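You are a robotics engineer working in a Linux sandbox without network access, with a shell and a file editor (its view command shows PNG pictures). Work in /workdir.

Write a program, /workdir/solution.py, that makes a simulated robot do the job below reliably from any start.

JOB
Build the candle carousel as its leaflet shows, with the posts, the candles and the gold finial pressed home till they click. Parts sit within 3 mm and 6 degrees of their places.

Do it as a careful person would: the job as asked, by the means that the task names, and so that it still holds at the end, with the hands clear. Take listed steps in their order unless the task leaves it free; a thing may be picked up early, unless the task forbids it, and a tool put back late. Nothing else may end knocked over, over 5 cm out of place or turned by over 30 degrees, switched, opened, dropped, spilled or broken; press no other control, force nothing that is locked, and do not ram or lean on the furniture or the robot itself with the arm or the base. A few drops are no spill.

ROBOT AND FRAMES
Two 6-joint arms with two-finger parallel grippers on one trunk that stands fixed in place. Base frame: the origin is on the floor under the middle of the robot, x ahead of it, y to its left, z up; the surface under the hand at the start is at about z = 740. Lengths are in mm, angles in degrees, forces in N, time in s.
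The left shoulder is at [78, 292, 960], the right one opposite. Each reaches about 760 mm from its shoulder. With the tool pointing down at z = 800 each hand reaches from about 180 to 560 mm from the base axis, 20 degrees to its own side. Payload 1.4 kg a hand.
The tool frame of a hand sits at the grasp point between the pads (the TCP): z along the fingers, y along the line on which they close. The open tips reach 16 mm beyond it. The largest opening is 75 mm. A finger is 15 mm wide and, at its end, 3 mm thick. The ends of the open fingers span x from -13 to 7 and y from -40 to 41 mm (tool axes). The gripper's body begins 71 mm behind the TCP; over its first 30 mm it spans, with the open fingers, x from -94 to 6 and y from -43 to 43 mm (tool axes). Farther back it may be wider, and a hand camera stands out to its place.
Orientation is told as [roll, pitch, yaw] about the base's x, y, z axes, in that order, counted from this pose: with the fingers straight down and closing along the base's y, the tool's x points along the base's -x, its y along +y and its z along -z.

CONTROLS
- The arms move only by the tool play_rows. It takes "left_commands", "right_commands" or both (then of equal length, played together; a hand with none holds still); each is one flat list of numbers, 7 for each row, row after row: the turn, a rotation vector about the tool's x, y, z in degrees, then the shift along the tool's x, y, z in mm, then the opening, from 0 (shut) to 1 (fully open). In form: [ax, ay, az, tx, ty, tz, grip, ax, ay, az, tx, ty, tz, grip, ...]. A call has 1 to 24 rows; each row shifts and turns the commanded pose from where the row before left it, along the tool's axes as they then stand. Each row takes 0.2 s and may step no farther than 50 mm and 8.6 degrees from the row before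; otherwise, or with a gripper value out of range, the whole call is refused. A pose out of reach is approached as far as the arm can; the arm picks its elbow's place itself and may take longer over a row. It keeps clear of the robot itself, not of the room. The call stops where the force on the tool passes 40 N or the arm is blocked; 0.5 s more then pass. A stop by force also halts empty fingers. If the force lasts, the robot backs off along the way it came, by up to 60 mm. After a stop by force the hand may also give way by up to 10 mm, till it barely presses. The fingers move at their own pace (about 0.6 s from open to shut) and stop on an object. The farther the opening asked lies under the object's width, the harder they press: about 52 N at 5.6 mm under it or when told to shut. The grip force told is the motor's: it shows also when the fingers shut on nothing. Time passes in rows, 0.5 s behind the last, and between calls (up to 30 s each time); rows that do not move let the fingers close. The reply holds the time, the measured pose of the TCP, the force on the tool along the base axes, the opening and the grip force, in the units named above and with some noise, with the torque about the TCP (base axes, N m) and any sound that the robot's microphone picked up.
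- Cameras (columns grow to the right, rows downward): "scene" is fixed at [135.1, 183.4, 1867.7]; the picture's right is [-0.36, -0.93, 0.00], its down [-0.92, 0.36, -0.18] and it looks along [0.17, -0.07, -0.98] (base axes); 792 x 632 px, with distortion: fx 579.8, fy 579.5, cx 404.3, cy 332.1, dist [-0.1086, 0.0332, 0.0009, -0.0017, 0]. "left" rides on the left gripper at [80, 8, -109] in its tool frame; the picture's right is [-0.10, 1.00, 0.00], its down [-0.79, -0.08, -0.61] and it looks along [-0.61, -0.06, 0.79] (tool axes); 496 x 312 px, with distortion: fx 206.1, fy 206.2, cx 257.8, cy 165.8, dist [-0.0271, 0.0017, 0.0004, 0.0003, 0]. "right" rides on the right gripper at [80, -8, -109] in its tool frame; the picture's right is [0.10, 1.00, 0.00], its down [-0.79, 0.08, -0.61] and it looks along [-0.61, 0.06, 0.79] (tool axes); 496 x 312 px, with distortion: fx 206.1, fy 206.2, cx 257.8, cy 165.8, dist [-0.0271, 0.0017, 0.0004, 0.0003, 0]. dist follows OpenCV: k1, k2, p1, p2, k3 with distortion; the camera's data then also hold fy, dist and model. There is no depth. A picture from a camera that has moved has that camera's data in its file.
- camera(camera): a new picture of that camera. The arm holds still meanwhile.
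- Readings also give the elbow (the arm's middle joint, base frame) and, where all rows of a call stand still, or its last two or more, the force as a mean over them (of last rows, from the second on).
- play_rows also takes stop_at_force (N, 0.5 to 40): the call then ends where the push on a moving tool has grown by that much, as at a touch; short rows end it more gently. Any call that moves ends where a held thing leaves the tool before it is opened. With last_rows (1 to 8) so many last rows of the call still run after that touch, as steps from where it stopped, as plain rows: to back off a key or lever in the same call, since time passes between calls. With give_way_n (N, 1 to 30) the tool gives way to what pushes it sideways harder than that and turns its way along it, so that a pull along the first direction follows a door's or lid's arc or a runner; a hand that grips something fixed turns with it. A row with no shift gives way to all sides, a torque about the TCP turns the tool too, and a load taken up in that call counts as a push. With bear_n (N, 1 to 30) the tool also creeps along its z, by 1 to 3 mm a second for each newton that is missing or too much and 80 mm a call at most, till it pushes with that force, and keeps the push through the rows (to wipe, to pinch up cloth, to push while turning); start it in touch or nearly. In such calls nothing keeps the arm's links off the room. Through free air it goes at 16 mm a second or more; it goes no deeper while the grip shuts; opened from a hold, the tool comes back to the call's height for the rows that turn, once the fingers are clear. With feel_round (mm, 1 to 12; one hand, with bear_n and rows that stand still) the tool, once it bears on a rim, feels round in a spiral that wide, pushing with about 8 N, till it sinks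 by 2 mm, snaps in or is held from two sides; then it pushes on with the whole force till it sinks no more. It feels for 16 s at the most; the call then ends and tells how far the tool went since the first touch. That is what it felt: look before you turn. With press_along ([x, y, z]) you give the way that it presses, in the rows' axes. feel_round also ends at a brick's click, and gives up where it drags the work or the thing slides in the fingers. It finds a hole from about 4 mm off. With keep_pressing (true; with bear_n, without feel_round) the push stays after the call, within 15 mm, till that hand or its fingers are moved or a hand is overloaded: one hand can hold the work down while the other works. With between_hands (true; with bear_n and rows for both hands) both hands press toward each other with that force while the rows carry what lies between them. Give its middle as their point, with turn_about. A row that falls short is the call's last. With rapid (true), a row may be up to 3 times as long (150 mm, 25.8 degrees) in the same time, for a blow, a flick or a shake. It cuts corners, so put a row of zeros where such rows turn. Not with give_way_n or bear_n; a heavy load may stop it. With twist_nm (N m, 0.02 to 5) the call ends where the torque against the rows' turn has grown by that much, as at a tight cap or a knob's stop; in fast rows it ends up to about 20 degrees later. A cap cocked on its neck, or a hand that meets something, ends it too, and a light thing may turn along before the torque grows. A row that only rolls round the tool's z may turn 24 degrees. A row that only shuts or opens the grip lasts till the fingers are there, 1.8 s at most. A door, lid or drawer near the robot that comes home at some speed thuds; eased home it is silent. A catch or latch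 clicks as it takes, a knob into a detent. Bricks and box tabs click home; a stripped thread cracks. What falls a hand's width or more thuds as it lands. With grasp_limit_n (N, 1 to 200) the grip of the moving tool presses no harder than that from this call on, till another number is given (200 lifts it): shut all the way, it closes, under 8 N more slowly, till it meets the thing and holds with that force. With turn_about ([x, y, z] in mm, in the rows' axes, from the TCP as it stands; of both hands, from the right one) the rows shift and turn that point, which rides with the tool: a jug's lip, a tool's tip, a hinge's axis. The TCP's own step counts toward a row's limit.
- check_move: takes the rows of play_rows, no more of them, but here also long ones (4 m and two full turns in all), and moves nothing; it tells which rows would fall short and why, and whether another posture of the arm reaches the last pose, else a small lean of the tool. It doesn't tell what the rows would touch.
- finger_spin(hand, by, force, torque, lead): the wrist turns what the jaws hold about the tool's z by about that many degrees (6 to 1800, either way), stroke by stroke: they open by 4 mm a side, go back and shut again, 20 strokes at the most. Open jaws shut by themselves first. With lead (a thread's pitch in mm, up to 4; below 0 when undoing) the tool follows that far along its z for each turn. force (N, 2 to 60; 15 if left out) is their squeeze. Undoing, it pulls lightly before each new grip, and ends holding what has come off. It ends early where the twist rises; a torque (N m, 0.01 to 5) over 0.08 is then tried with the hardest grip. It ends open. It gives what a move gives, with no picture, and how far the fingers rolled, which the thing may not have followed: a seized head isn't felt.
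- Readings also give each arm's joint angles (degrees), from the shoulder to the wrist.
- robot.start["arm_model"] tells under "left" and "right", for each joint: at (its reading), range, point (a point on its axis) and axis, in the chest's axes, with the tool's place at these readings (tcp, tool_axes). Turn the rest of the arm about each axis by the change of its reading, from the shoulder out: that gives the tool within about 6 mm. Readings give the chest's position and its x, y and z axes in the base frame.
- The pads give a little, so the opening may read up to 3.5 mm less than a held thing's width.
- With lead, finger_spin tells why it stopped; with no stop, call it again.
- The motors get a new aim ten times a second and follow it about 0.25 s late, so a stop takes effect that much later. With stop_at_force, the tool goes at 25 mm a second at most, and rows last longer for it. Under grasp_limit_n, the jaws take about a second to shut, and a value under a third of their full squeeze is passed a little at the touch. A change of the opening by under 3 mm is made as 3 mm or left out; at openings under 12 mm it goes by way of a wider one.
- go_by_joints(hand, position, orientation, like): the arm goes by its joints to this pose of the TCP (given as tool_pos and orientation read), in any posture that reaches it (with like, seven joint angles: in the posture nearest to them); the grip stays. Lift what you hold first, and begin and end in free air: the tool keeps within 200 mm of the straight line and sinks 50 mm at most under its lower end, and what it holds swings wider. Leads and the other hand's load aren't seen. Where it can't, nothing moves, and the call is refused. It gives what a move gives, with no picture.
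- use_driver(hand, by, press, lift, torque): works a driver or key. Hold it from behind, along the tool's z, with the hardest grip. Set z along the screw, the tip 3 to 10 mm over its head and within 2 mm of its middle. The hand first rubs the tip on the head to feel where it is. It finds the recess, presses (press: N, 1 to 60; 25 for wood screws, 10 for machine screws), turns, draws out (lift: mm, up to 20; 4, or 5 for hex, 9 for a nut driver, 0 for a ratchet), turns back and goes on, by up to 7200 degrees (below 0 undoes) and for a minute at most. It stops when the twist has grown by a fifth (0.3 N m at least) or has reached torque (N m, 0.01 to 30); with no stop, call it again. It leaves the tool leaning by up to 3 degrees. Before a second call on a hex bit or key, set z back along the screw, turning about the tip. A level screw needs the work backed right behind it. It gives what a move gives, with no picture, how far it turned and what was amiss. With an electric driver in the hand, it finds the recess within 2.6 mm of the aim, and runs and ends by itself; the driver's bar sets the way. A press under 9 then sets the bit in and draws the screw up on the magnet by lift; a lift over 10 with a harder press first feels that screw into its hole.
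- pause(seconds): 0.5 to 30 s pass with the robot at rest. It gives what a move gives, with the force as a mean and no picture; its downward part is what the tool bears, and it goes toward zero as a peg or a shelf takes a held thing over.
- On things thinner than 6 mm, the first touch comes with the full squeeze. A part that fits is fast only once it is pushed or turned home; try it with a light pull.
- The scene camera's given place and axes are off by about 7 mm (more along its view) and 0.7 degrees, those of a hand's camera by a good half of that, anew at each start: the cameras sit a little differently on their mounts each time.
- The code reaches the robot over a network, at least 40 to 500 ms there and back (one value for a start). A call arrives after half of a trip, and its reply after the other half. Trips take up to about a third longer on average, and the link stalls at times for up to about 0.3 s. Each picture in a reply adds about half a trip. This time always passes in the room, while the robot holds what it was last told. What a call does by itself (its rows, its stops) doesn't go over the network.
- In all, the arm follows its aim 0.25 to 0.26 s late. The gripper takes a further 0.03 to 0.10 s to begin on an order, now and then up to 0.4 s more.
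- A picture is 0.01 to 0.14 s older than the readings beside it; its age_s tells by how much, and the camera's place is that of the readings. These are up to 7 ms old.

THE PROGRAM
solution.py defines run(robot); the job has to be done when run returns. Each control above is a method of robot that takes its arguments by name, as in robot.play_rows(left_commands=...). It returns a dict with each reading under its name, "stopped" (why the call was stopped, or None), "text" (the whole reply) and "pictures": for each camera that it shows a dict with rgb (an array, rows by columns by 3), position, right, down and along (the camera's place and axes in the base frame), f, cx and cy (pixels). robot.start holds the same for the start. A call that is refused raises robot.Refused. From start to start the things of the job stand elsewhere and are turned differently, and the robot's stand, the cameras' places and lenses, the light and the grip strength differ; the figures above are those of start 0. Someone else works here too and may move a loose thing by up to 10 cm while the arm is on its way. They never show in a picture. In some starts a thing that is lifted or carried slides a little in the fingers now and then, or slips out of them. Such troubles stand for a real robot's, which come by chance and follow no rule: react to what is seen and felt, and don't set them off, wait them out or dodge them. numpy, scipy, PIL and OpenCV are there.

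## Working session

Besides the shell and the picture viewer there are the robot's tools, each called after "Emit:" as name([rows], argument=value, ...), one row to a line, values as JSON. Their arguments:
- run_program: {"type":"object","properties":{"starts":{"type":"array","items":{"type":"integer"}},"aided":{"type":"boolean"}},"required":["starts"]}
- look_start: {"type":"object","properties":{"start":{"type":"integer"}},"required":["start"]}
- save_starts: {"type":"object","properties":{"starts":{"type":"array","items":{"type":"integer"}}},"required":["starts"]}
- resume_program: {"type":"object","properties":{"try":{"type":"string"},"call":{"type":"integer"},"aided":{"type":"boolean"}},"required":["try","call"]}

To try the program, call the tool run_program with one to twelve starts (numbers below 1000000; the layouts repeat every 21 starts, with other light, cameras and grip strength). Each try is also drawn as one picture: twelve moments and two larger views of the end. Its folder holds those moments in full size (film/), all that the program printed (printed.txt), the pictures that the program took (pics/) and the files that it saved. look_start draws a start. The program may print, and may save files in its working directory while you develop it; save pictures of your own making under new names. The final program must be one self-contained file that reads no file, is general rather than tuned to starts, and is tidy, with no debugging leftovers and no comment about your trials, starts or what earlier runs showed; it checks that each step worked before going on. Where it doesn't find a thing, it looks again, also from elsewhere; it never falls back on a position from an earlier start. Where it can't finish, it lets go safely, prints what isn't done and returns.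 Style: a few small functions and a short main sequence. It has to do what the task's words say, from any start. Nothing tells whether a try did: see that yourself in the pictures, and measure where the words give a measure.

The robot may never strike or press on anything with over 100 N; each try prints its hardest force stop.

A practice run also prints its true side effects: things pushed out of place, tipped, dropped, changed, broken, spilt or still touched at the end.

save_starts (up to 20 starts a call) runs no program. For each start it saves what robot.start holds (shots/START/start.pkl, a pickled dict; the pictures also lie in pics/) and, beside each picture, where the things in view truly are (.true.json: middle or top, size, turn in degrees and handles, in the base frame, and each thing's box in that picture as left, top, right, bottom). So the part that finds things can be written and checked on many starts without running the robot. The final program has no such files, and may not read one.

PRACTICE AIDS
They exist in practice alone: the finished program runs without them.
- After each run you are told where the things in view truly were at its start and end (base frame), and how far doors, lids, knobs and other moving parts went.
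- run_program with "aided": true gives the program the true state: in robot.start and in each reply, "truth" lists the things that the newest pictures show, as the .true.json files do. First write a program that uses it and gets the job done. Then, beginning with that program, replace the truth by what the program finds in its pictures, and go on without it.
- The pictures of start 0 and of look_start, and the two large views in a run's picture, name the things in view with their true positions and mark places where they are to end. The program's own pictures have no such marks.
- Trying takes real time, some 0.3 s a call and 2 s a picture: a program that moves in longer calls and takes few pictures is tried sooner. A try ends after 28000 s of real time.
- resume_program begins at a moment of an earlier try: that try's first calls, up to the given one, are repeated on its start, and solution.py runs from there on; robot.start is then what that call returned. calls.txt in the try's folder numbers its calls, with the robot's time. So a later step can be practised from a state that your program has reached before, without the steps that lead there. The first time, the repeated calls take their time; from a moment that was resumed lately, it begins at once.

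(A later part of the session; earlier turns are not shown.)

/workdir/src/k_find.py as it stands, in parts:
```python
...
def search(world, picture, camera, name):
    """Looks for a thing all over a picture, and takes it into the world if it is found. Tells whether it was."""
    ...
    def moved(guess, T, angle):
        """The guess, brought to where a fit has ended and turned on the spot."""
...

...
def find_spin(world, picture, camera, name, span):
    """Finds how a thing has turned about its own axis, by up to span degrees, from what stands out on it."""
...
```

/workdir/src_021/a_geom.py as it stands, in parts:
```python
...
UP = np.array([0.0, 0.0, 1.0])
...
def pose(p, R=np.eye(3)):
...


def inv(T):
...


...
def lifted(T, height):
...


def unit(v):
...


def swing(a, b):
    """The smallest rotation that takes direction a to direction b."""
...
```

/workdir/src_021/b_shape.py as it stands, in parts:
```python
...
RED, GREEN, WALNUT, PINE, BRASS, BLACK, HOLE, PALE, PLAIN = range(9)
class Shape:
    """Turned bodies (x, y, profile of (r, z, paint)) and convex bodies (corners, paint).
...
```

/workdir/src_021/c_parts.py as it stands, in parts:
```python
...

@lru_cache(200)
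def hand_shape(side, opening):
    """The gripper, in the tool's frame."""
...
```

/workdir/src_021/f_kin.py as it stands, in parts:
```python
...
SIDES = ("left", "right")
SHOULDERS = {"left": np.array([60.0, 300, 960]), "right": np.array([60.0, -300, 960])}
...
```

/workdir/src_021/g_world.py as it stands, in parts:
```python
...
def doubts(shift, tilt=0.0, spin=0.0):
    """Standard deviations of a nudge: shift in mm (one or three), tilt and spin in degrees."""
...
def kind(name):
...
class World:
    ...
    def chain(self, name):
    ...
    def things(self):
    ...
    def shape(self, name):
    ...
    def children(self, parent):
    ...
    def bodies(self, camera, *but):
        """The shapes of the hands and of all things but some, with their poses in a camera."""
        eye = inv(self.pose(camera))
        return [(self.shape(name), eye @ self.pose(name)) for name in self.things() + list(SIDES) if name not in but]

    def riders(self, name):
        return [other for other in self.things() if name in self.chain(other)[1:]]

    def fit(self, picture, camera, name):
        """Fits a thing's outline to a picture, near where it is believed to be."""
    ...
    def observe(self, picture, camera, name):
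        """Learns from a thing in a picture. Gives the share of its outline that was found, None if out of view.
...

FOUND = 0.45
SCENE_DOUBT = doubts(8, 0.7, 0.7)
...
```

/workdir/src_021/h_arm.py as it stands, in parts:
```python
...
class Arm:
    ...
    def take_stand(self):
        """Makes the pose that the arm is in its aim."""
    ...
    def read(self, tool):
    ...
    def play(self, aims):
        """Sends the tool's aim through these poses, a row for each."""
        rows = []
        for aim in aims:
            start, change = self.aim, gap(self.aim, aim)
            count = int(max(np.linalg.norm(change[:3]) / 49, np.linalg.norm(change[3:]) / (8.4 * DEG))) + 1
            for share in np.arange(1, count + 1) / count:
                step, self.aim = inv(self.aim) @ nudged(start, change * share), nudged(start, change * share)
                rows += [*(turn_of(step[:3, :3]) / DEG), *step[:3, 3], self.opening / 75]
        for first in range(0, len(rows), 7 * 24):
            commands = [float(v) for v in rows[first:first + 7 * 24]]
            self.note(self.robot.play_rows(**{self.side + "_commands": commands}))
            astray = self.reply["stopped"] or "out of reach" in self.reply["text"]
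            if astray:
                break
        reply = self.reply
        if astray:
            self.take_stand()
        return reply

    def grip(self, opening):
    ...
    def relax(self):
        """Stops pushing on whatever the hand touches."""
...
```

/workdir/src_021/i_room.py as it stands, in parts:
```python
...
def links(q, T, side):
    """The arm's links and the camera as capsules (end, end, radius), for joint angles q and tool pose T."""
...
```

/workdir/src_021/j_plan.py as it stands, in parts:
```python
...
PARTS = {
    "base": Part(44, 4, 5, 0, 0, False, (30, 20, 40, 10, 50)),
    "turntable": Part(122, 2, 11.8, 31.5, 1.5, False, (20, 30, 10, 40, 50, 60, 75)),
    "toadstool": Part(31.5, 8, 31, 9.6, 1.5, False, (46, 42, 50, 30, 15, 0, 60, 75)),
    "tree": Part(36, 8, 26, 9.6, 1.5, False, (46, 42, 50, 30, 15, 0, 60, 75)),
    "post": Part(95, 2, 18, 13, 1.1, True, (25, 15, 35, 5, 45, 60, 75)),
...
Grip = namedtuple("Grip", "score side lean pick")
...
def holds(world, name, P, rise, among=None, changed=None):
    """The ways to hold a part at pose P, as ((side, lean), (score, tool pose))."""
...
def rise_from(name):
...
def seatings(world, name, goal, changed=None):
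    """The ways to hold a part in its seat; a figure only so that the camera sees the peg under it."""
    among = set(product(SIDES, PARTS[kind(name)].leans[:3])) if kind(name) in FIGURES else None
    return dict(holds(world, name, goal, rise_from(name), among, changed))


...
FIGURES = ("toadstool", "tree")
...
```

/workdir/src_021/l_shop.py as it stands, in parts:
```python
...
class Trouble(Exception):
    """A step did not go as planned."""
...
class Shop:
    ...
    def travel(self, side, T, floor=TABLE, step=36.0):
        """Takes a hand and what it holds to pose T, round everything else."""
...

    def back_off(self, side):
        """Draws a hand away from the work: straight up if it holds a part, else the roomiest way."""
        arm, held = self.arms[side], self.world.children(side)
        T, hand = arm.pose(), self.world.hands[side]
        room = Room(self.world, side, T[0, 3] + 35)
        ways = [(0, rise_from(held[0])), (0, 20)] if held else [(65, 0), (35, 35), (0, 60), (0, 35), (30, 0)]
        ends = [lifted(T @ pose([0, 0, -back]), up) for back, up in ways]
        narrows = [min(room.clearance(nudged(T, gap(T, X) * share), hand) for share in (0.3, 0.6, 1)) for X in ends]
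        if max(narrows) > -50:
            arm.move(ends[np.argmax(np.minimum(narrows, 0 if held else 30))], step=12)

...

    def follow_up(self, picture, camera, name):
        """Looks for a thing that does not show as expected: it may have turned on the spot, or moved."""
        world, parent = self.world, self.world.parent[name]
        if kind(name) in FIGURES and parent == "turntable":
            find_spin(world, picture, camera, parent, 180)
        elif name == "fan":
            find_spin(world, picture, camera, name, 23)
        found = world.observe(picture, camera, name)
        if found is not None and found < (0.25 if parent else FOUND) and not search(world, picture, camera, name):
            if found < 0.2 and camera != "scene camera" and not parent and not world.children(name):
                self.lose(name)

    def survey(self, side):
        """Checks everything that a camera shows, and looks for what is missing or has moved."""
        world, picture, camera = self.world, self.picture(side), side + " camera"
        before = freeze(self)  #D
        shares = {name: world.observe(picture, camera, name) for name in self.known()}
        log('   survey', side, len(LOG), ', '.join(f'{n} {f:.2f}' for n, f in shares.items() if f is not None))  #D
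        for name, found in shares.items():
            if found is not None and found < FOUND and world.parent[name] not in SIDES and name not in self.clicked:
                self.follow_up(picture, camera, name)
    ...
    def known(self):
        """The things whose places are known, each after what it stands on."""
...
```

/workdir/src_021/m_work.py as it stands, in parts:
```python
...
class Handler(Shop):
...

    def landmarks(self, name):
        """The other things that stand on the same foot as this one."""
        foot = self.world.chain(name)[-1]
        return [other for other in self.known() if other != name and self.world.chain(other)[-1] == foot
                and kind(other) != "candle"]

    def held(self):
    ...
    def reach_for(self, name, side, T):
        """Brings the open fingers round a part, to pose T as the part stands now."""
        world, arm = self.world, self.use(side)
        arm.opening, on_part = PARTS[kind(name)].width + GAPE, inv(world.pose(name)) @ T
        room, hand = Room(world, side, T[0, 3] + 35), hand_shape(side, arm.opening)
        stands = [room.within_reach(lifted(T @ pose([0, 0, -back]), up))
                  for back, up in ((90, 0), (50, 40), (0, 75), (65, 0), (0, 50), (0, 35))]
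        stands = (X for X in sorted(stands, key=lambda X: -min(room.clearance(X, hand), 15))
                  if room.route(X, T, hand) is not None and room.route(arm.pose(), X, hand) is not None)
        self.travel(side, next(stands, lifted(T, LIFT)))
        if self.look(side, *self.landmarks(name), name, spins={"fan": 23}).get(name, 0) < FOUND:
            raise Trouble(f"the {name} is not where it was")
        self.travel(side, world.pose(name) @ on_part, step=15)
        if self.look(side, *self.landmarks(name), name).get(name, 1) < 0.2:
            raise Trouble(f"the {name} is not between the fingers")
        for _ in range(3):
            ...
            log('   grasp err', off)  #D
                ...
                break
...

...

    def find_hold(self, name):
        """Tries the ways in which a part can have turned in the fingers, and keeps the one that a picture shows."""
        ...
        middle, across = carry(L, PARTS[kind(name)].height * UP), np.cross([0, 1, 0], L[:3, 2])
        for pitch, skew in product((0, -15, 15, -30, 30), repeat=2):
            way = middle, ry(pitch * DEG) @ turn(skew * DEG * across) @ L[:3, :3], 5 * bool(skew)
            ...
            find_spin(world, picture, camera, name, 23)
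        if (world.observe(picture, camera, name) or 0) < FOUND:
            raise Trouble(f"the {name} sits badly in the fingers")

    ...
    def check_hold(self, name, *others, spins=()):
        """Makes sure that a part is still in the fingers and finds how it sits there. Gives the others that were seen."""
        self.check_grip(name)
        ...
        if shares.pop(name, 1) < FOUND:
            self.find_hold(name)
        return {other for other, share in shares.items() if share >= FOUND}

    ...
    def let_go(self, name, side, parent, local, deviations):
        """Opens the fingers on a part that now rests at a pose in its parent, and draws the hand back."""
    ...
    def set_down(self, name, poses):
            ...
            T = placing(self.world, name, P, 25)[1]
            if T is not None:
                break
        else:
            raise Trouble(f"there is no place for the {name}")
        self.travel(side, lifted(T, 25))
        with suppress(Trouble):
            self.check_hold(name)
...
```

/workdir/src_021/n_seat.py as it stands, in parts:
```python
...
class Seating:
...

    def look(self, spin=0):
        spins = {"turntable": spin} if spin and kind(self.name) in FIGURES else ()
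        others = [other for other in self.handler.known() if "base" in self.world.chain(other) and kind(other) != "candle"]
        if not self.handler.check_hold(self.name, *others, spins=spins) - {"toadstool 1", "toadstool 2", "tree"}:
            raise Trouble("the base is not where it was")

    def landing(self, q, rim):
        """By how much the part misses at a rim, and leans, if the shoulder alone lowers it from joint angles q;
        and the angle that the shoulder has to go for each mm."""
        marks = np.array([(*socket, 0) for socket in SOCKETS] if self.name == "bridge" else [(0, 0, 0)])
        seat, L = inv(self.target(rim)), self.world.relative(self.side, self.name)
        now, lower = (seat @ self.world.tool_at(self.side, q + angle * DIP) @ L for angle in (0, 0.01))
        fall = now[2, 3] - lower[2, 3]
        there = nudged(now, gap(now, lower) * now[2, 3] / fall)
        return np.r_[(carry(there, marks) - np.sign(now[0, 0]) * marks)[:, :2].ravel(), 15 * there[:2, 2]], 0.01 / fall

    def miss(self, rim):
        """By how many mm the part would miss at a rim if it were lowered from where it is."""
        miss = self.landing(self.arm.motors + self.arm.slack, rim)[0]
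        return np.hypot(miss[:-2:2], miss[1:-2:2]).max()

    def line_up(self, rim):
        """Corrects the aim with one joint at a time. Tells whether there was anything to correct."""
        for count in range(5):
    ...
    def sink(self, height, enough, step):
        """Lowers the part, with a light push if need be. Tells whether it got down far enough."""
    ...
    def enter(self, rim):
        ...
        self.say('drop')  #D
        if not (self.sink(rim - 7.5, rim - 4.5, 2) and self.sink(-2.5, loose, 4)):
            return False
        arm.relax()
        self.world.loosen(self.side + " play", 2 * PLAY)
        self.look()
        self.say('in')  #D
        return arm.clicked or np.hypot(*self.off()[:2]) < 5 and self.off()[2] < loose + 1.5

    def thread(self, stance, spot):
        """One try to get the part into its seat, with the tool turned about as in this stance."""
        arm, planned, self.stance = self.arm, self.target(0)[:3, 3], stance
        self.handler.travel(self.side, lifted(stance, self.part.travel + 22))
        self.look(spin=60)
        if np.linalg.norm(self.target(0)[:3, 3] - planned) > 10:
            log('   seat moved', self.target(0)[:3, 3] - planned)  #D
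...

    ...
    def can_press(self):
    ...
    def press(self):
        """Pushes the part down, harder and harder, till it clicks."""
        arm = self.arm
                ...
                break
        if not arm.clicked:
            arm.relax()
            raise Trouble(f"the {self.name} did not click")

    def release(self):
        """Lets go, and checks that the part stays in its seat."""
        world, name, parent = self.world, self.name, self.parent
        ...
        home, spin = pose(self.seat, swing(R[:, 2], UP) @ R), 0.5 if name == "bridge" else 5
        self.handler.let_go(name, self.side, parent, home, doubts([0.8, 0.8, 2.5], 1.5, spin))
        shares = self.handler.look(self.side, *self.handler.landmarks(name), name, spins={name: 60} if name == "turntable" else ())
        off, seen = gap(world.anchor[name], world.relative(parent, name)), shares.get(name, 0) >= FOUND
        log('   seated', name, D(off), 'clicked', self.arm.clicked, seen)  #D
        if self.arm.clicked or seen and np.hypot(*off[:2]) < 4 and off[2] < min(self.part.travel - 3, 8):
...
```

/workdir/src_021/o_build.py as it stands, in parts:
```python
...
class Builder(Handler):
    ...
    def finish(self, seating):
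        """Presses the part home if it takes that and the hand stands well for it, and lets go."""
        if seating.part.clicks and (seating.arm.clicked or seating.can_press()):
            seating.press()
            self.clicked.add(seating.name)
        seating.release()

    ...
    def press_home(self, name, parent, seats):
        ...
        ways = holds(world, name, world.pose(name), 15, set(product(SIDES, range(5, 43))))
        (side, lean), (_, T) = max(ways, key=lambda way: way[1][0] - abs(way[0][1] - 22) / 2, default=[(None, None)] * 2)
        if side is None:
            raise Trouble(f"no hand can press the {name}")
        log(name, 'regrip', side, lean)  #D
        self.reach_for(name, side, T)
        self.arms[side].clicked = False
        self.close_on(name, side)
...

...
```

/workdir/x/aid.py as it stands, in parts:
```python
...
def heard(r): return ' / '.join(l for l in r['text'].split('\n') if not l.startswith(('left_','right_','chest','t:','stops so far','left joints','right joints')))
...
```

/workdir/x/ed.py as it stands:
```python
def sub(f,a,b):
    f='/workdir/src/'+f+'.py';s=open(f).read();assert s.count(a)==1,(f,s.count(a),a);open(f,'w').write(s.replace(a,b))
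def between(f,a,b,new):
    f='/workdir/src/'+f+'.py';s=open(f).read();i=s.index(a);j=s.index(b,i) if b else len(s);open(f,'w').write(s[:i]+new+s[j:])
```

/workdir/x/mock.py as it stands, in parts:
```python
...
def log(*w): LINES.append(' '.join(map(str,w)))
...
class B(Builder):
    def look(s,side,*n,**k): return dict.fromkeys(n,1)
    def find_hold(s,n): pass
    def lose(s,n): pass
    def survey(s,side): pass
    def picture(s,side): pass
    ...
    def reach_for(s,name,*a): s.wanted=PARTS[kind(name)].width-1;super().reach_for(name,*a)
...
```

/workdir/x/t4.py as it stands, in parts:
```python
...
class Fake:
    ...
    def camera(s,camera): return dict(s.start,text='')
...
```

```bash
cd /workdir && ls runs | tail -12 && cat x/l.sh && cat x/c6.py | head -40 && for r in runs/021*; do echo $r; grep -E "^(bridge|relay|finial|TROUBLE|SLIPPED)" $r/log.txt | cut -c1-110 | uniq -c | tail -22; done 2>/dev/null | head -150
```

```text
020_start12
020_start4
020_start6
020_start8
021_start10
021_start12
021_start15
021_start16
021_start20
021_start4
021_start6
021_start7
#!/bin/bash
# l.sh RUN [from [to]] : compact log (line numbers of the raw log)
sed -n "${2:-1},${3:-\$}p" runs/$1*/log.txt | sed 's/  */ /g; s/toadstool/toad/g; s/turntable/tt/g; s/\[ /[/g; s/candle /c/g; s/ \]/]/g' | grep -v "${X:-^ travel\|^ miss\|^ creep\|^ grasp\|^ width\|^ lifted}" | cut -c1-${W:-170}
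# c6.py RUNPREFIX : presses per part
import glob,re,sys
for f in sorted(glob.glob(f'/workdir/runs/{sys.argv[1]}*/log.txt')):
    cur='';row=[]
    for l in open(f):
        m=re.match(r'(post|candle|finial) ?\d? (\d+|regrip) (left|right) (-?\d+)',l)
        if m: cur=f'{m[1][:4]} {m[3][0]}{m[4]}'
        m=re.match(r' +press (\d+) \[(.*?)\].*F \[(.*?)\] t [\d.]+ ?(.*)',l)
        if m: row.append(f"{m[1]}:{float(m[2].split()[2]):.0f}/{float(m[3].split()[2]):.0f}"+('*' if 'snap' in m[4] else ''))
        elif row and not l.startswith('   !!'):
            if len(sys.argv)<3 or cur.startswith(tuple(sys.argv[2:])): print(f.split('/')[-2][9:],cur,*row)
            row=[]
runs/021_start10
      8 TROUBLE the toadstool 2 sits badly in the fingers
      1 bridge 100 right 42 t 908.9
      1 finial 70 left -52 t 1016.2
      2 TROUBLE the finial did not go into its seat
      1 finial 96 right 45 t 1242.2
      1 finial regrip left 25
runs/021_start12
      2 TROUBLE the post 2 did not click
      1 bridge 98 left 35 t 973.7
      1 finial 75 left -68 t 1110.3
      1 finial regrip left 25
runs/021_start15
      1 TROUBLE the turntable is not where it was
      1 bridge 93 right 42 t 760.8
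      2 TROUBLE the base is not where it was
      1 TROUBLE the right hand has no free way
      1 TROUBLE the base is not where it was
      1 TROUBLE the right hand has no free way
      1 TROUBLE the base is not where it was
      1 TROUBLE the right hand has no free way
      1 TROUBLE the base is not where it was
      1 TROUBLE the right hand has no free way
      1 TROUBLE the base is not where it was
      1 TROUBLE the right hand has no free way
      1 TROUBLE the base is not where it was
      1 TROUBLE the right hand has no free way
      1 TROUBLE the base is not where it was
      1 TROUBLE the right hand has no free way
runs/021_start16
      1 bridge 91 left 42 t 707.4
      1 TROUBLE the bridge is not where it was
      1 bridge 84 left 42 t 734.5
      1 finial 101 left 70 t 853.6
      1 TROUBLE the left hand did not arrive
      1 finial 100 left 84 t 871.5
      1 finial regrip left 35
runs/021_start20
      1 TROUBLE the toadstool 1 is not where it was
     10 TROUBLE no hand can take the tree to its seat
runs/021_start4
      1 bridge 92 left 42 t 601.0
      2 TROUBLE the base is not where it was
      1 bridge 85 left 42 t 664.7
      2 TROUBLE the base is not where it was
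      1 bridge 77 left 42 t 714.0
      2 TROUBLE the base is not where it was
      1 bridge 68 left 42 t 763.3
      2 TROUBLE the base is not where it was
      1 bridge 60 left 42 t 812.5
      2 TROUBLE the base is not where it was
      1 SLIPPED bridge [396.08 429.64 835.44] 
runs/021_start6
      1 bridge 97 right 42 t 620.9
      2 TROUBLE the finial is not where it was
      1 finial 102 right 84 t 762.1
      1 finial regrip right 25
runs/021_start7
      1 TROUBLE the toadstool 2 sits badly in the fingers
      1 bridge 102 right 42 t 742.6
      1 finial None t 883.9
      1 relay (np.float64(100.49790516582443), 'left', 115) [360.   -26.08 749.27] [-0.   -0.99  0.1 ]
      1 finial 104 left 84 t 949.6
      1 finial regrip left 25
```

```bash
cd /workdir && n=$(grep -n "^bridge 93" runs/021_start15/log.txt | head -1 | cut -d: -f1) && x/l.sh 021_start15 $n $((n+30)); n=$(grep -n "^bridge 97" runs/021_start6/log.txt | head -1 | cut -d: -f1) && x/l.sh 021_start6 $n $((n+45))
```

```text
bridge 93 right 42 t 760.8
 look 102 bridge 0.95 3.1/3.1
 look 103 bridge 0.95 1.0/0.3
 look 104 bridge 0.92 0.1/0.1
 in hand [0.08 0.06 0.07 0.03 -0.02 -0.11]
 try bridge (0, 0) 64
 look 105 bridge 0.92 0.0/0.0
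TROUBLE the base is not where it was
 survey right 106 c3 0.94, bridge 0.92
 survey scene 107 base 0.84, block 0.93, fan 0.87, finial 0.91, tt 0.81, post 1 0.84, post 2 0.78, c1 0.98, c2 0.90, c3 0.93, c4 0.92, toad 1 0.78, toad 2 0.84, tree 0.92
 try bridge (0, 0) 63
 look 108 bridge 0.90 0.0/0.0
TROUBLE the base is not where it was
 survey right 109 c3 0.84, bridge 0.89
 survey scene 110 base 0.83, block 0.94, fan 0.87, finial 0.93, tt 0.81, post 1 0.86, post 2 0.78, c1 0.98, c2 0.87, c3 0.95, c4 0.92, toad 1 0.78, toad 2 0.84, tree 0.92
TROUBLE the right hand has no free way
 survey right 111 c3 0.94, bridge 0.93
 survey scene 112 base 0.84, block 0.94, fan 0.87, finial 0.98, tt 0.81, post 1 0.84, post 2 0.78, c1 0.98, c2 0.90, c3 0.95, c4 0.92, toad 1 0.78, toad 2 0.84, tree 0.92
 try bridge (0, 0) 62
 look 113 bridge 0.89 0.0/0.0
TROUBLE the base is not where it was
 survey right 114 c3 0.90, bridge 0.90
 survey scene 115 base 0.83, block 0.94, fan 0.87, finial 0.98, tt 0.81, post 1 0.83, post 2 0.78, c1 0.98, c2 0.90, c3 0.95, c4 0.92, toad 1 0.78, toad 2 0.84, tree 0.92
bridge 97 right 42 t 620.9
 look 107 bridge 0.96 1.0/0.1
 look 108 bridge 0.91 0.3/0.0
 look 109 bridge 0.89 0.5/0.4
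 in hand [-0.38 0.1 0.22 -0.05 -0.05 -0.15]
 try bridge (0, 0) 69
 look 110 base 0.85 0.2/0.0, tt 0.88 0.1/0.0, bridge 0.92 0.0/0.0
 look 111 base 0.85 0.8/0.0, tt 0.74 0.3/0.0, toad 1 0.84 0.1/0.0, toad 2 0.47 0.2/0.0, bridge 0.89 0.0/0.0
 hover [1.98 0.13 28.67] tilt 1.3 yaw -0.0 F [4. 0. 1.] t 649.9 
 look 112 base 0.86 0.7/0.0, tt 0.83 0.4/0.0, post 1 0.35 0.0/0.0, toad 1 0.47 0.1/0.0, toad 2 0.57 0.0/0.0, bridge 0.90 0.0/0.0
 look 113 base 0.87 0.0/0.0, tt 0.81 0.1/0.0, post 1 0.29 0.0/0.0, toad 1 0.43 0.0/0.0, toad 2 0.57 0.0/0.0, bridge 0.91 0.0/0.0
 drop [0.44 -0.18 14.23] tilt 0.2 yaw -0.1 F [1. 0. 1.] t 655.7 
 sink [0.16 -0.18 9.57] tilt 0.0 yaw -0.1 F [2. 1. -0.] t 657.9 
 sink [1.19 -0.22 -0.36] tilt 0.2 yaw -0.1 F [-0. -0. 2.] t 659.6 
 look 114 base 0.95 0.3/0.0, tt 0.77 0.2/0.0, post 1 0.75 0.2/0.0, toad 1 0.42 0.0/0.0, bridge 0.87 0.0/0.0
 in [1.08 0.24 -0.29] tilt 0.1 yaw -0.1 F [-2. -0. -0.] t 660.6 
 look 115 base 0.79 0.6/0.0, tt 0.83 0.3/0.0, post 1 0.77 0.2/0.0, toad 1 0.53 0.0/0.0, bridge 0.98 1.0/1.0
 seated bridge [-0.16 0.71 -0.64 -0.21 -0.4 0.07] clicked False True
 survey scene 116 base 0.72, block 0.97, fan 0.93, finial 0.00, tt 0.60, bridge 0.89, post 1 0.52, post 2 0.78, c1 0.90, c3 0.90, c4 0.90, toad 2 0.62, tree 0.91
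 search finial 0.19 None [451.51 -481.92 751.13]
fan 89 right 25 t 666.1
 spin of fan -0 0.70 next 0.09
 look 117 fan 0.85 1.4/0.0
 look 118 fan 0.73 1.6/0.0
 spin of fan -0 0.81 next -0.02
 look 119 fan 0.75 1.4/1.4
 in hand [-1.36 -0.02 0.29 -0.02 -0.2 -1.11]
 try fan (0, 0) 72
```

```bash
cd /workdir && cat x/pics.py | head -20; python3 x/pics.py 021_start15:105 021_start6:110 021_start6:112 021_start16:$(grep -A12 "^bridge 84" runs/021_start16/log.txt | grep -m1 -A1 "try bridge" | tail -1 | awk '{print $2}')
```

```text
# pics.py RUN:idx ... : whole hand pictures (turned upright) side by side
exec(open('/workdir/x/c1.py').read().rsplit("if __na"+"me__",1)[0]);C={};ims=[]
for a in sys.argv[1:]:
    r,i=a.split(':');L=C.setdefault(r,None) or load(r);C[r]=L;e=L[int(i)];im=np.ascontiguousarray((255*(e['pic']['rgb'][...,::-1]/255.)**.75).astype(np.uint8))
    im=cv2.rotate(im,cv2.ROTATE_180) if e['side']!='scene' else cv2.resize(im[100:520,60:728],(496,312));cv2.putText(im,a[4:],(4,16),0,.55,(0,0,255),2);ims.append(im)
c=min(3,len(ims));ims+=[ims[0]*0]*(-len(ims)%c);cv2.imwrite('/workdir/v/s.png',np.vstack([np.hstack(ims[k:k+c]) for k in range(0,len(ims),c)]))Traceback (most recent call last):
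  File "/workdir/x/pics.py", line 4, in <module>
    r,i=a.split(':');L=C.setdefault(r,None) or load(r);C[r]=L;e=L[int(i)];im=np.ascontiguousarray((255*(e['pic']['rgb'][...,::-1]/255.)**.75).astype(np.uint8))
                                                                  ~~~^^^
ValueError: invalid literal for int() with base 10: 'bridge'
```

View /workdir/v/s.png

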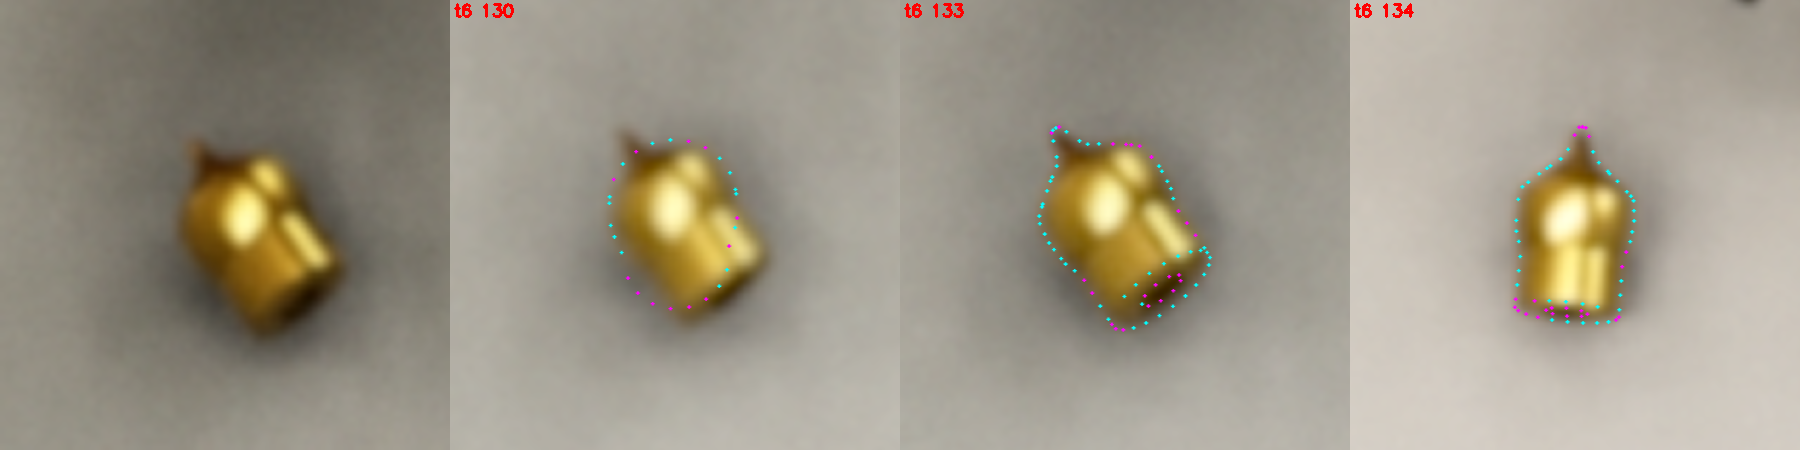

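```bash
cd /workdir && python3 x/pics.py 021_start15:105 021_start6:110 021_start6:111 021_start6:112 021_start6:114 021_start6:115
```

```text
(no output)
```

View /workdir/v/s.png

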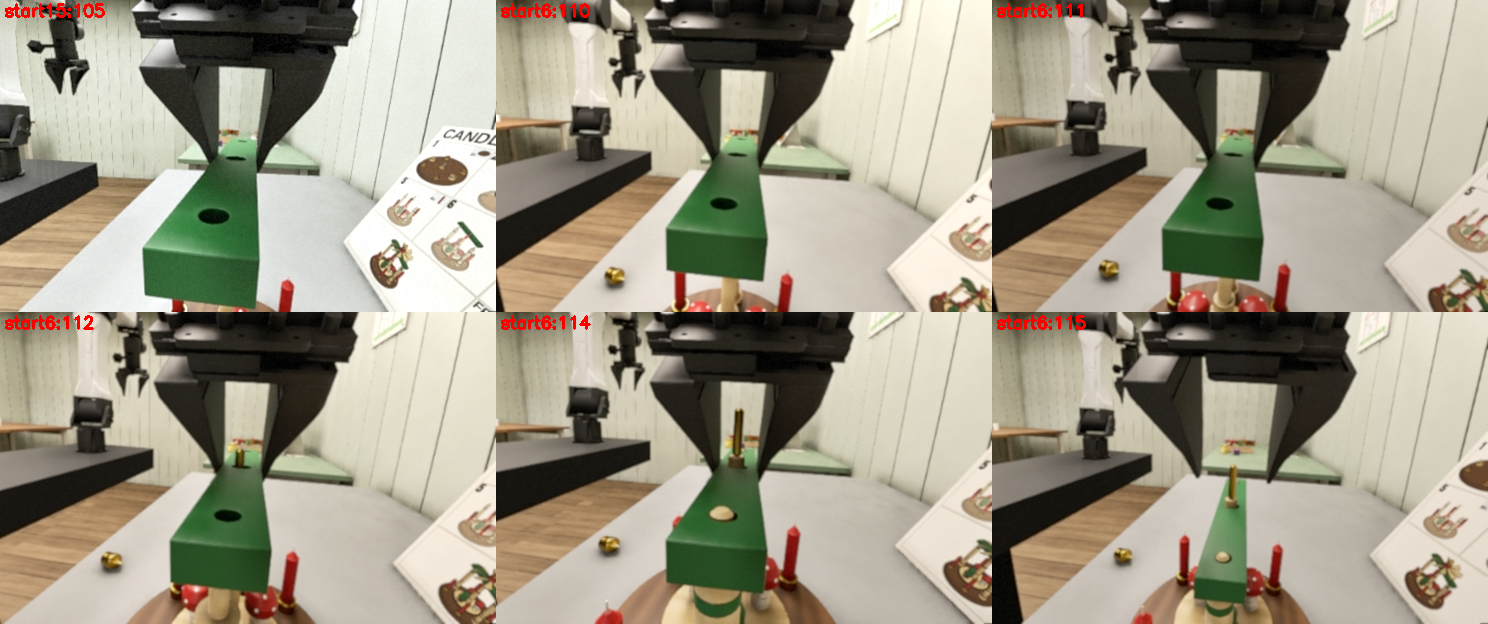

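```bash
cd /workdir && python3 x/c6.py 021 post | cut -c1-150; python3 x/c6.py 021 fini | cut -c1-150;  python3 x/c6.py 021 cand | cut -c1-120 | awk 'NF>8'; n=$(grep -n "did not click" runs/021_start12/log.txt | head -1 | cut -d: -f1) && x/l.sh 021_start12 $((n-14)) $((n+3)); cat x/c1.py | head -20
```

```text
10 post r45 8:-3/6 15:-6/14*
10 post r35 8:-1/6 15:-2/11 22:-4/17 28:-6/22*
12 post r25 8:-1/6 15:-3/11 22:-5/18*
12 post r45 8:-3/4 15:0/-1
12 post r45 8:-3/5 15:-7/13 22:-0/-0
12 post l25 8:0/7 15:-0/11 22:-2/17*
15 post r45 8:-2/7 15:-7/11*
15 post r25 8:-2/6 15:-3/12 22:-5/17 28:-10/22*
16 post r25 8:-1/5 15:-3/13*
16 post r45 8:-2/6 15:-1/-0
4 post r25 8:-0/8 15:-2/13 22:-3/18 28:-5/22*
4 post r35 8:-2/8 15:-4/14 22:-6/19*
6 post r25 8:0/6 15:-1/13 22:-2/20*
6 post r35 8:-0/6 15:-2/13 22:-4/17*
7 post r60 8:-2/6 15:-4/10 22:-1/0
7 post r25 8:-1/7 15:-2/13 22:-4/19*
10 fini l25 8:1/8 15:-1/14 22:-2/18*
12 fini l25 8:1/7 15:-0/12 22:-2/19*
16 fini l35 8:-0/5 15:-3/11*
6 fini r25 8:1/9 15:0/12 22:-1/16 28:-3/21*
7 fini l25 8:0/8 15:-0/11 22:-1/19 28:-6/22*
 try post 2 (0, 0) 72
 look 57 base 0.95 0.8/0.0, tt 0.82 0.3/0.1, toad 1 0.84 0.1/0.0, post 2 0.76 0.0/0.0
 hover [1.89 0.19 18.33] tilt 0.3 F [4. 6. 0.] t 400.0 
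 look 58 base 0.78 1.6/0.0, tt 0.91 0.2/0.0, toad 1 0.78 0.1/0.0, toad 2 0.89 0.1/0.0, post 2 0.73 0.0/0.0
 drop [0.27 -0.68 8.47] tilt 0.2 F [0. -1. 1.] t 402.8 
 sink [1.95 -0.62 8.54] tilt 0.3 F [3. 4. 0.] t 405.0 
 sink [1.56 -0.42 -0.57] tilt 0.2 F [1. 2. 2.] t 407.6 
 sink [1.9 -0.53 -0.07] tilt 0.3 F [0. -1. 0.] t 409.1 
 look 59 base 0.79 0.3/0.0, tt 0.90 0.3/0.0, toad 1 0.87 0.0/0.0, toad 2 0.81 0.1/0.0, tree 0.95 0.2/0.2, post 2 0.69 0.0/0.0
 in [2.32 -0.38 3.83] tilt 0.2 F [-3. -5. -0.] t 410.3 
 press 8 [-0.92 -0.55 -2.78] tilt 0.6 F [-1. -1. 4.] t 413.0 
 press 15 [1.8 -0.66 0.2] tilt 0.1 F [-2. -3. -1.] t 416.2 
TROUBLE the post 2 did not click
 survey right 60 base 0.86, finial 0.97, tt 0.89, toad 1 0.84, toad 2 1.00, post 2 0.74
 survey scene 61 base 0.72, block 0.95, fan 0.27, bridge 1.00, finial 0.89, tt 0.28, post 1 0.51, c1 0.73, c2 0.78, c3 0.67, c4 0.78
 spin of fan -0 0.25 next 0.06
# c1.py RUN name first last : believed minus true place of things in the logged looks, in the frame of the viewing direction
exec(open('/workdir/x/dev.py').read())
NAMES={'carousel base':'base','carousel turntable':'turntable','wooden fir tree':'tree','wooden toadstool':'toadstool','green bridge':'bridge','carousel fan wheel':'fan','turned post':'post','red carousel candle':'candle','gold finial':'finial','drilled storage block':'block'}
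MID=dict(base=28.3,turntable=89.3,tree=31.5,toadstool=23.3,bridge=6.8,fan=12,post=73,candle=33,finial=17,block=11.4)
def load(run): return pickle.load(open(glob.glob(f'/workdir/runs/{run}*/log.pkl')[0] if not os.path.isdir('/workdir/runs/'+run) else f'/workdir/runs/{run}/log.pkl','rb'))
def true_of(e,n):
    p=carry(e['poses'][n],[0,0,MID[kind(n)]]);T=e['truth'];T=T['things'] if isinstance(T,dict) else T
    c=[t for t in T or () if NAMES.get(t['name'])==kind(n)]
    if not c: return None,None
    t=min(c,key=lambda t:np.linalg.norm(t['centre']-p));return p-t['centre'],t
if __name__=='__main__':
    L=load(sys.argv[1]);names=[a.replace('_',' ') for a in sys.argv[2].split(',')]
    for i in range(int(sys.argv[3]),int(sys.argv[4])+1):
        e=L[i];a=e['cam'][:3,2];R=rz(np.arctan2(a[1],a[0]));out=[]
        for n in names:
            if n in e['poses']:
                d,t=true_of(e,n)
                if t: out.append(f"{n[:4]} {np.round(d@R,1)} {t['centre']} y{t['yaw']:.0f} t{t.get('tilt',0):.0f}")
        print(i,' | '.join(out))
```

```bash
cd /workdir && ls runs/021_start12 && head -3 runs/021_start12/calls.txt | cut -c1-300; awk '{for(i=1;i<=NF;i++) if ($i ~ /^41[2-7]\./) {print substr($0,1,260); break}}' runs/021_start12/calls.txt | head; grep -il "stop" runs/021_start12/*.txt
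```

```text
calls.txt
film
film.png
log.pkl
log.txt
pics
printed.txt
solution.py
1 1.5 s go_by_joints
2 2.5 s go_by_joints
3 2.9 s camera
181 413.0 s play_rows
182 415.1 s play_rows
183 416.2 s go_by_joints
184 417.4 s play_rows
```

```bash
cd /workdir && cat > x/e30.py <<'EOF'
exec(open('/workdir/x/ed.py').read())
# 1 arm links hide things from the fixed camera
sub('g_world','''        eye = inv(self.pose(camera))
        return [(self.shape(name), eye @ self.pose(name)) for name in self.things() + list(SIDES) if name not in but]
''','''        eye = inv(self.pose(camera))
        bodies = [(self.shape(name), self.pose(name)) for name in self.things() + list(SIDES) if name not in but]
        for side in SIDES if camera == "scene camera" else ():
            capsules = links(self.joints[side], self.pose(side), side)
            bodies += [rod(*capsule) for capsule in (*capsules, (capsules[2][1], SHOULDERS[side], 48))]
        return [(shape, eye @ T) for shape, T in bodies]
''')
sub('g_world','''"""The shapes of the hands and of all things but some, with their poses in a camera."""''','''"""The shapes of the arms and of all things but some, with their poses in a camera."""''')
sub('c_parts','''@lru_cache(200)
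def hand_shape''','''@lru_cache(50)
def rod_shape(length, radius):
    return Shape([(0, 0, [(r * radius, z, PLAIN) for r, z in
                          ((0, -radius), (0.7, -0.7 * radius), (1, 0), (1, length), (0.7, length + 0.7 * radius),
                           (0, length + radius))])])


def rod(a, b, radius):
    """The shape and the pose of a rounded rod from point a to point b."""
    return rod_shape(round(np.linalg.norm(b - a)) + 1, radius), pose(a, swing(UP, unit(b - a + 1e-6)))


@lru_cache(200)
def hand_shape''')
# 2 mounted things
between('l_shop','    def follow_up(','    def survey(','''    def follow_up(self, picture, camera, name):
        """Looks for a thing that does not show as expected: it may have turned on the spot, or moved.

        A mounted part is given up only where a hand's camera shows what it sat on, and the seat empty."""
        world, parent, nearby = self.world, self.world.parent[name], camera != "scene camera"
        if kind(name) in FIGURES and parent == "turntable" and nearby:
            find_spin(world, picture, camera, parent, 180)
        elif name == "fan":
            find_spin(world, picture, camera, name, 23)
        found = world.observe(picture, camera, name)
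        if found is None or found >= (0.25 if parent else FOUND):
            return
        if "base" in world.chain(parent):
            gone = found < 0.15 and (world.observe(picture, camera, parent) or 0) >= FOUND
        else:
            gone = not search(world, picture, camera, name) and found < 0.2 and not parent
        if gone and nearby and not world.children(name):
            self.lose(name)

''')
# 3, 6 holds
sub('m_work','''    def landmarks(self, name):
        """The other things that stand on the same foot as this one."""
        foot = self.world.chain(name)[-1]
        return [other for other in self.known() if other != name and self.world.chain(other)[-1] == foot
                and kind(other) != "candle"]
''','''    def landmarks(self, name, foot=None):
        """The other things on the same foot as this one, or on a given foot; candles only beside what is not red."""
        foot, red = foot or self.world.chain(name)[-1], kind(name) in ("candle", "toadstool")
        return [other for other in self.known() if other != name and self.world.chain(other)[-1] == foot
                and (kind(other) != "candle" or other in self.clicked and not red)]
''')
sub('m_work','''spins={"fan": 23}).get(name, 0) < FOUND:
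            raise Trouble(f"the {name} is not where it was")''','''spins={"fan": 23}).get(name, 0) < (GLIMPSED if world.parent[name] else FOUND):
            raise Trouble(f"the {name} is not where it was")''')
sub('m_work','''    def find_hold(self, name):''','''    def find_hold(self, name, pitches=(0, -15, 15, -30, 30)):''')
sub('m_work','''product((0, -15, 15, -30, 30), repeat=2)''','''product(pitches, (0, -15, 15, -30, 30))''')
sub('m_work','''or 0) < FOUND:
            raise Trouble(f"the {name} sits badly''','''or 0) < GLIMPSED:
            raise Trouble(f"the {name} sits badly''')
sub('m_work','''            self.find_hold(name)
        self.check_hold(name, spins''','''            self.find_hold(name, pitches=[0])
        self.check_hold(name, spins''')
sub('m_work','''Gives the others that were seen."""''','''Gives the others' shares."""''')
sub('m_work','''        return {other for other, share in shares.items() if share >= FOUND}''','''        return shares''')
sub('g_world','FOUND = 0.45','FOUND, GLIMPSED = 0.45, 0.3')
# 5 set down
sub('m_work','''            if T is not None:
                break
        else:
            raise Trouble(f"there is no place for the {name}")
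        self.travel(side, lifted(T, 25))
''','''            if T is not None and self.try_travel(side, lifted(T, 25)):
                break
        else:
            raise Trouble(f"there is no place for the {name}")
''')
sub('l_shop','''    def back_off(self, side):''','''    def try_travel(self, side, T):
        with suppress(Trouble):
            self.travel(side, T)
            return True
        return False

    def back_off(self, side):''')
# 4 landmarks
between('n_seat','    def look(self, spin=0):','    def landing(','''    def look(self, spin=0):
        """Looks at the part and at the carousel. Gives the number of the carousel's parts that showed."""
        spins = {"turntable": spin} if spin and kind(self.name) in FIGURES else ()
        shares = self.handler.check_hold(self.name, *self.handler.landmarks(self.name, "base"), spins=spins)
        shown = [share >= FOUND for name, share in shares.items() if kind(name) not in FIGURES]
        if shown and not any(shown):
            raise Trouble("the base is not where it was")
        return sum(shown)

    def approach(self):
        """Brings the part above its seat; by way of a look from farther back if it hides the carousel from there."""
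        above = lifted(self.stance, self.part.travel + 22)
        back = pose(80 * unit(above[:3, :3] @ self.world.stated_mount[self.side][:3, 3] * [1, 1, 0])) @ above
        self.handler.travel(self.side, above)
        shown = self.look(spin=60)
        if shown < (2 if self.world.children("base") else 1) and self.handler.try_travel(self.side, back):
            shown += self.look()
            self.handler.travel(self.side, above)
            self.look()
        if not shown:
            raise Trouble("the base does not show")

''')
sub('n_seat','''        self.handler.travel(self.side, lifted(stance, self.part.travel + 22))
        self.look(spin=60)
        if np''','''        self.approach()
        if np''')
sub('n_seat','''        if not (self.sink(rim - 7.5, rim - 4.5, 2) and self.sink(-2.5, loose, 4)):
            return False
        arm.relax()
''','''        if not (self.sink(rim - 7.5, rim - 4.5, 2) and self.sink(-2.5, loose, 4)) or arm.clicked:
            return arm.clicked
        arm.relax()
''')
sub('n_seat','''shares.get(name, 0) >= FOUND
''','''shares.get(name, 0) >= GLIMPSED
''')
# 6 finial leans
sub('j_plan','''    """The ways to hold a part in its seat; a figure only so that the camera sees the peg under it."""
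    among = set(product(SIDES, PARTS[kind(name)].leans[:3])) if kind(name) in FIGURES else None
    return dict(holds(world, name, goal, rise_from(name), among, changed))''','''    """The ways to hold a part in its seat so that the camera sees how it stands, and the peg under a figure."""
    leans = [lean for lean in PARTS[kind(name)].leans[:3 if kind(name) in FIGURES else None] if lean > -20]
    return dict(holds(world, name, goal, rise_from(name), set(product(SIDES, leans)), changed))''')
# 7 press
sub('n_seat','''        """Pushes the part down, harder and harder, till it clicks."""''','''        """Pushes the part down, harder and harder, till it clicks. Tells whether it did."""''')
sub('n_seat','''        if not arm.clicked:
            arm.relax()
            raise Trouble(f"the {self.name} did not click")
''','''        return arm.clicked
''')
sub('o_build','''        if seating.part.clicks and (seating.arm.clicked or seating.can_press()):
            seating.press()
            self.clicked.add(seating.name)
        seating.release()''','''        if seating.part.clicks and (seating.arm.clicked or seating.can_press()):
            seating.press()
        seating.release()''')
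sub('n_seat','''        return arm.clicked

    def release''','''
    def release''')
sub('n_seat','''till it clicks. Tells whether it did."""''','''till it clicks."""''')
sub('n_seat','''        self.handler.let_go(name, self.side, parent, home, doubts([0.8, 0.8, 2.5], 1.5, spin))
''','''        self.handler.let_go(name, self.side, parent, home, doubts([0.8, 0.8, 2.5], 1.5, spin))
        if self.arm.clicked and self.part.clicks:
            self.handler.clicked.add(name)
''')
sub('o_build','''        (side, lean), (_, T) = max(ways, key=lambda way: way[1][0] - abs(way[0][1] - 22) / 2, default=[(None, None)] * 2)
        if side is None:
            raise Trouble(f"no hand can press the {name}")
        log(name, 'regrip', side, lean)  #D
        self.reach_for(name, side, T)
''','''        grips = [Grip(score - abs(lean - 22) / 2 - 8 * self.tried[name, side, lean], side, lean, T)
                 for (side, lean), (score, T) in ways]
        if not grips:
            raise Trouble(f"no hand can press the {name}")
        _, side, lean, T = max(grips, key=lambda grip: grip.score)
        log(name, 'regrip', side, lean)  #D
        self.tried[name, side, lean] += 1
        self.reach_for(name, side, T)
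''')
sub('h_arm','''        if astray:
            self.take_stand()''','''        if astray:
            log('   ASTRAY', reply["stopped"], heard(reply))  #D
            self.take_stand()''')
EOF
python3 x/e30.py && cat x/mock.py | head -70
```

```text
# kinematic dry run of the whole logic with an ideal arm and an oracle for vision
exec(open('/workdir/x/q2.py').read().split("if __name__")[0])
from scipy.spatial.transform import Rotation as Rot
class Mock:
    class Refused(Exception): pass
    def __init__(s,st):
        s.start=st;s.T={x:tool_reading(st,x) for x in SIDES};s.o={x:75. for x in SIDES};s.t=0;s.last=None;s.shop=None
    def rep(s,text=''):
        r=dict(t=round(s.t,1),stopped=None,text=text)
        for x in SIDES:
            r[x+'_tool_pos']=s.T[x][:3,3]+SHOULDERS[x];r[x+'_orientation']=Rot.from_matrix(s.T[x][:3,:3]@DOWNWARD).as_euler('xyz')/DEG;r[x+'_opening']=s.o[x];r[x+'_contact_force']=0;r[x+'_grip_force']=0
        return r
    def go_by_joints(s,**k): return s.rep()
    def play_rows(s,**k):
        for x in SIDES:
            for r in np.reshape(k.get(x+'_commands',[]),(-1,7)):
                s.T[x]=s.T[x]@pose(r[3:6],turn(r[:3]*DEG));s.t+=.2
                s.o[x]=r[6]*75 if r[6] else s.shop.wanted
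        s.t+=.6;return s.rep()
LINES=[]
def log(*w): LINES.append(' '.join(map(str,w)))
FRICTION=FRICTION*1e-6;BACKLASH=BACKLASH*0
def freeze(*a): pass
def snap(*a,**k): pass
def _press(s): s.arm.clicked=True
Seating.press=_press
class B(Builder):
    def look(s,side,*n,**k): return dict.fromkeys(n,1)
    def find_hold(s,n): pass
    def lose(s,n): pass
    def survey(s,side): pass
    def picture(s,side): pass
    def inspect(s,name): s.view(carry(s.world.pose(name),s.world.shape(name).middle),200)
    def reach_for(s,name,*a): s.wanted=PARTS[kind(name)].width-1;super().reach_for(name,*a)
_route=Room.route
def route(s,a,b,hand,load=()):
    r=_route(s,a,b,hand,load)
    if r is None and sys._getframe(1).f_code.co_name=='travel': log('no route',sys._getframe(2).f_code.co_name,*['%s c%.0f r%.0f q%s'%(T[:3,3].round(),s.clearance(T,hand,load),s.reserve(T)[1],(s.reserve(T)[0]/DEG).round()) for T in (a,b)])
    return r
Room.route=route
def dry(s):
    m=Mock(start(s));b=B(m);m.shop=b;W=world_of(s)
    if 'block' not in W.parent:
        W.put('block',None,pose([520,-140,740],rz(-1.5)),doubts(1))
        for n,p in zip(('post 1','post 2','candle 1','candle 2','candle 3','candle 4'),((0,30),(60,30),(-60,-30),(0,-30),(60,-30),(-60,30))): W.put(n,'block',pose([*p,5]),doubts(.5,.5))
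    for n in W.things(): b.world.put(n,W.parent[n],W.anchor[n],doubts(.3))
    for a in b.arms.values(): a.learn_lag=lambda:0
    LINES.clear();t0=time.time()
    try: b.build();b.review();b.clear_hands()
    except Exception as e:
        import traceback;LINES.append('TROUBLE '+(repr(e) if isinstance(e,RuntimeError) else traceback.format_exc()[-420:]))
    print(s,'%.0fs cpu %.0fs sim'%(time.time()-t0,m.t),'OPEN' if b.open_steps() else 'ok','|'.join(l.strip().split(' t ')[0].replace('toadstool','toad').replace('left','l').replace('right','r') for l in LINES if l.startswith(('TROUBLE','relay','move base','  spin','finial','no ','the ')) or 'v' in sys.argv and not l.startswith('   ')),flush=True)
if __name__=='__main__':
    for s in sys.argv[1:]:
        if s!='v': dry(int(s))
```

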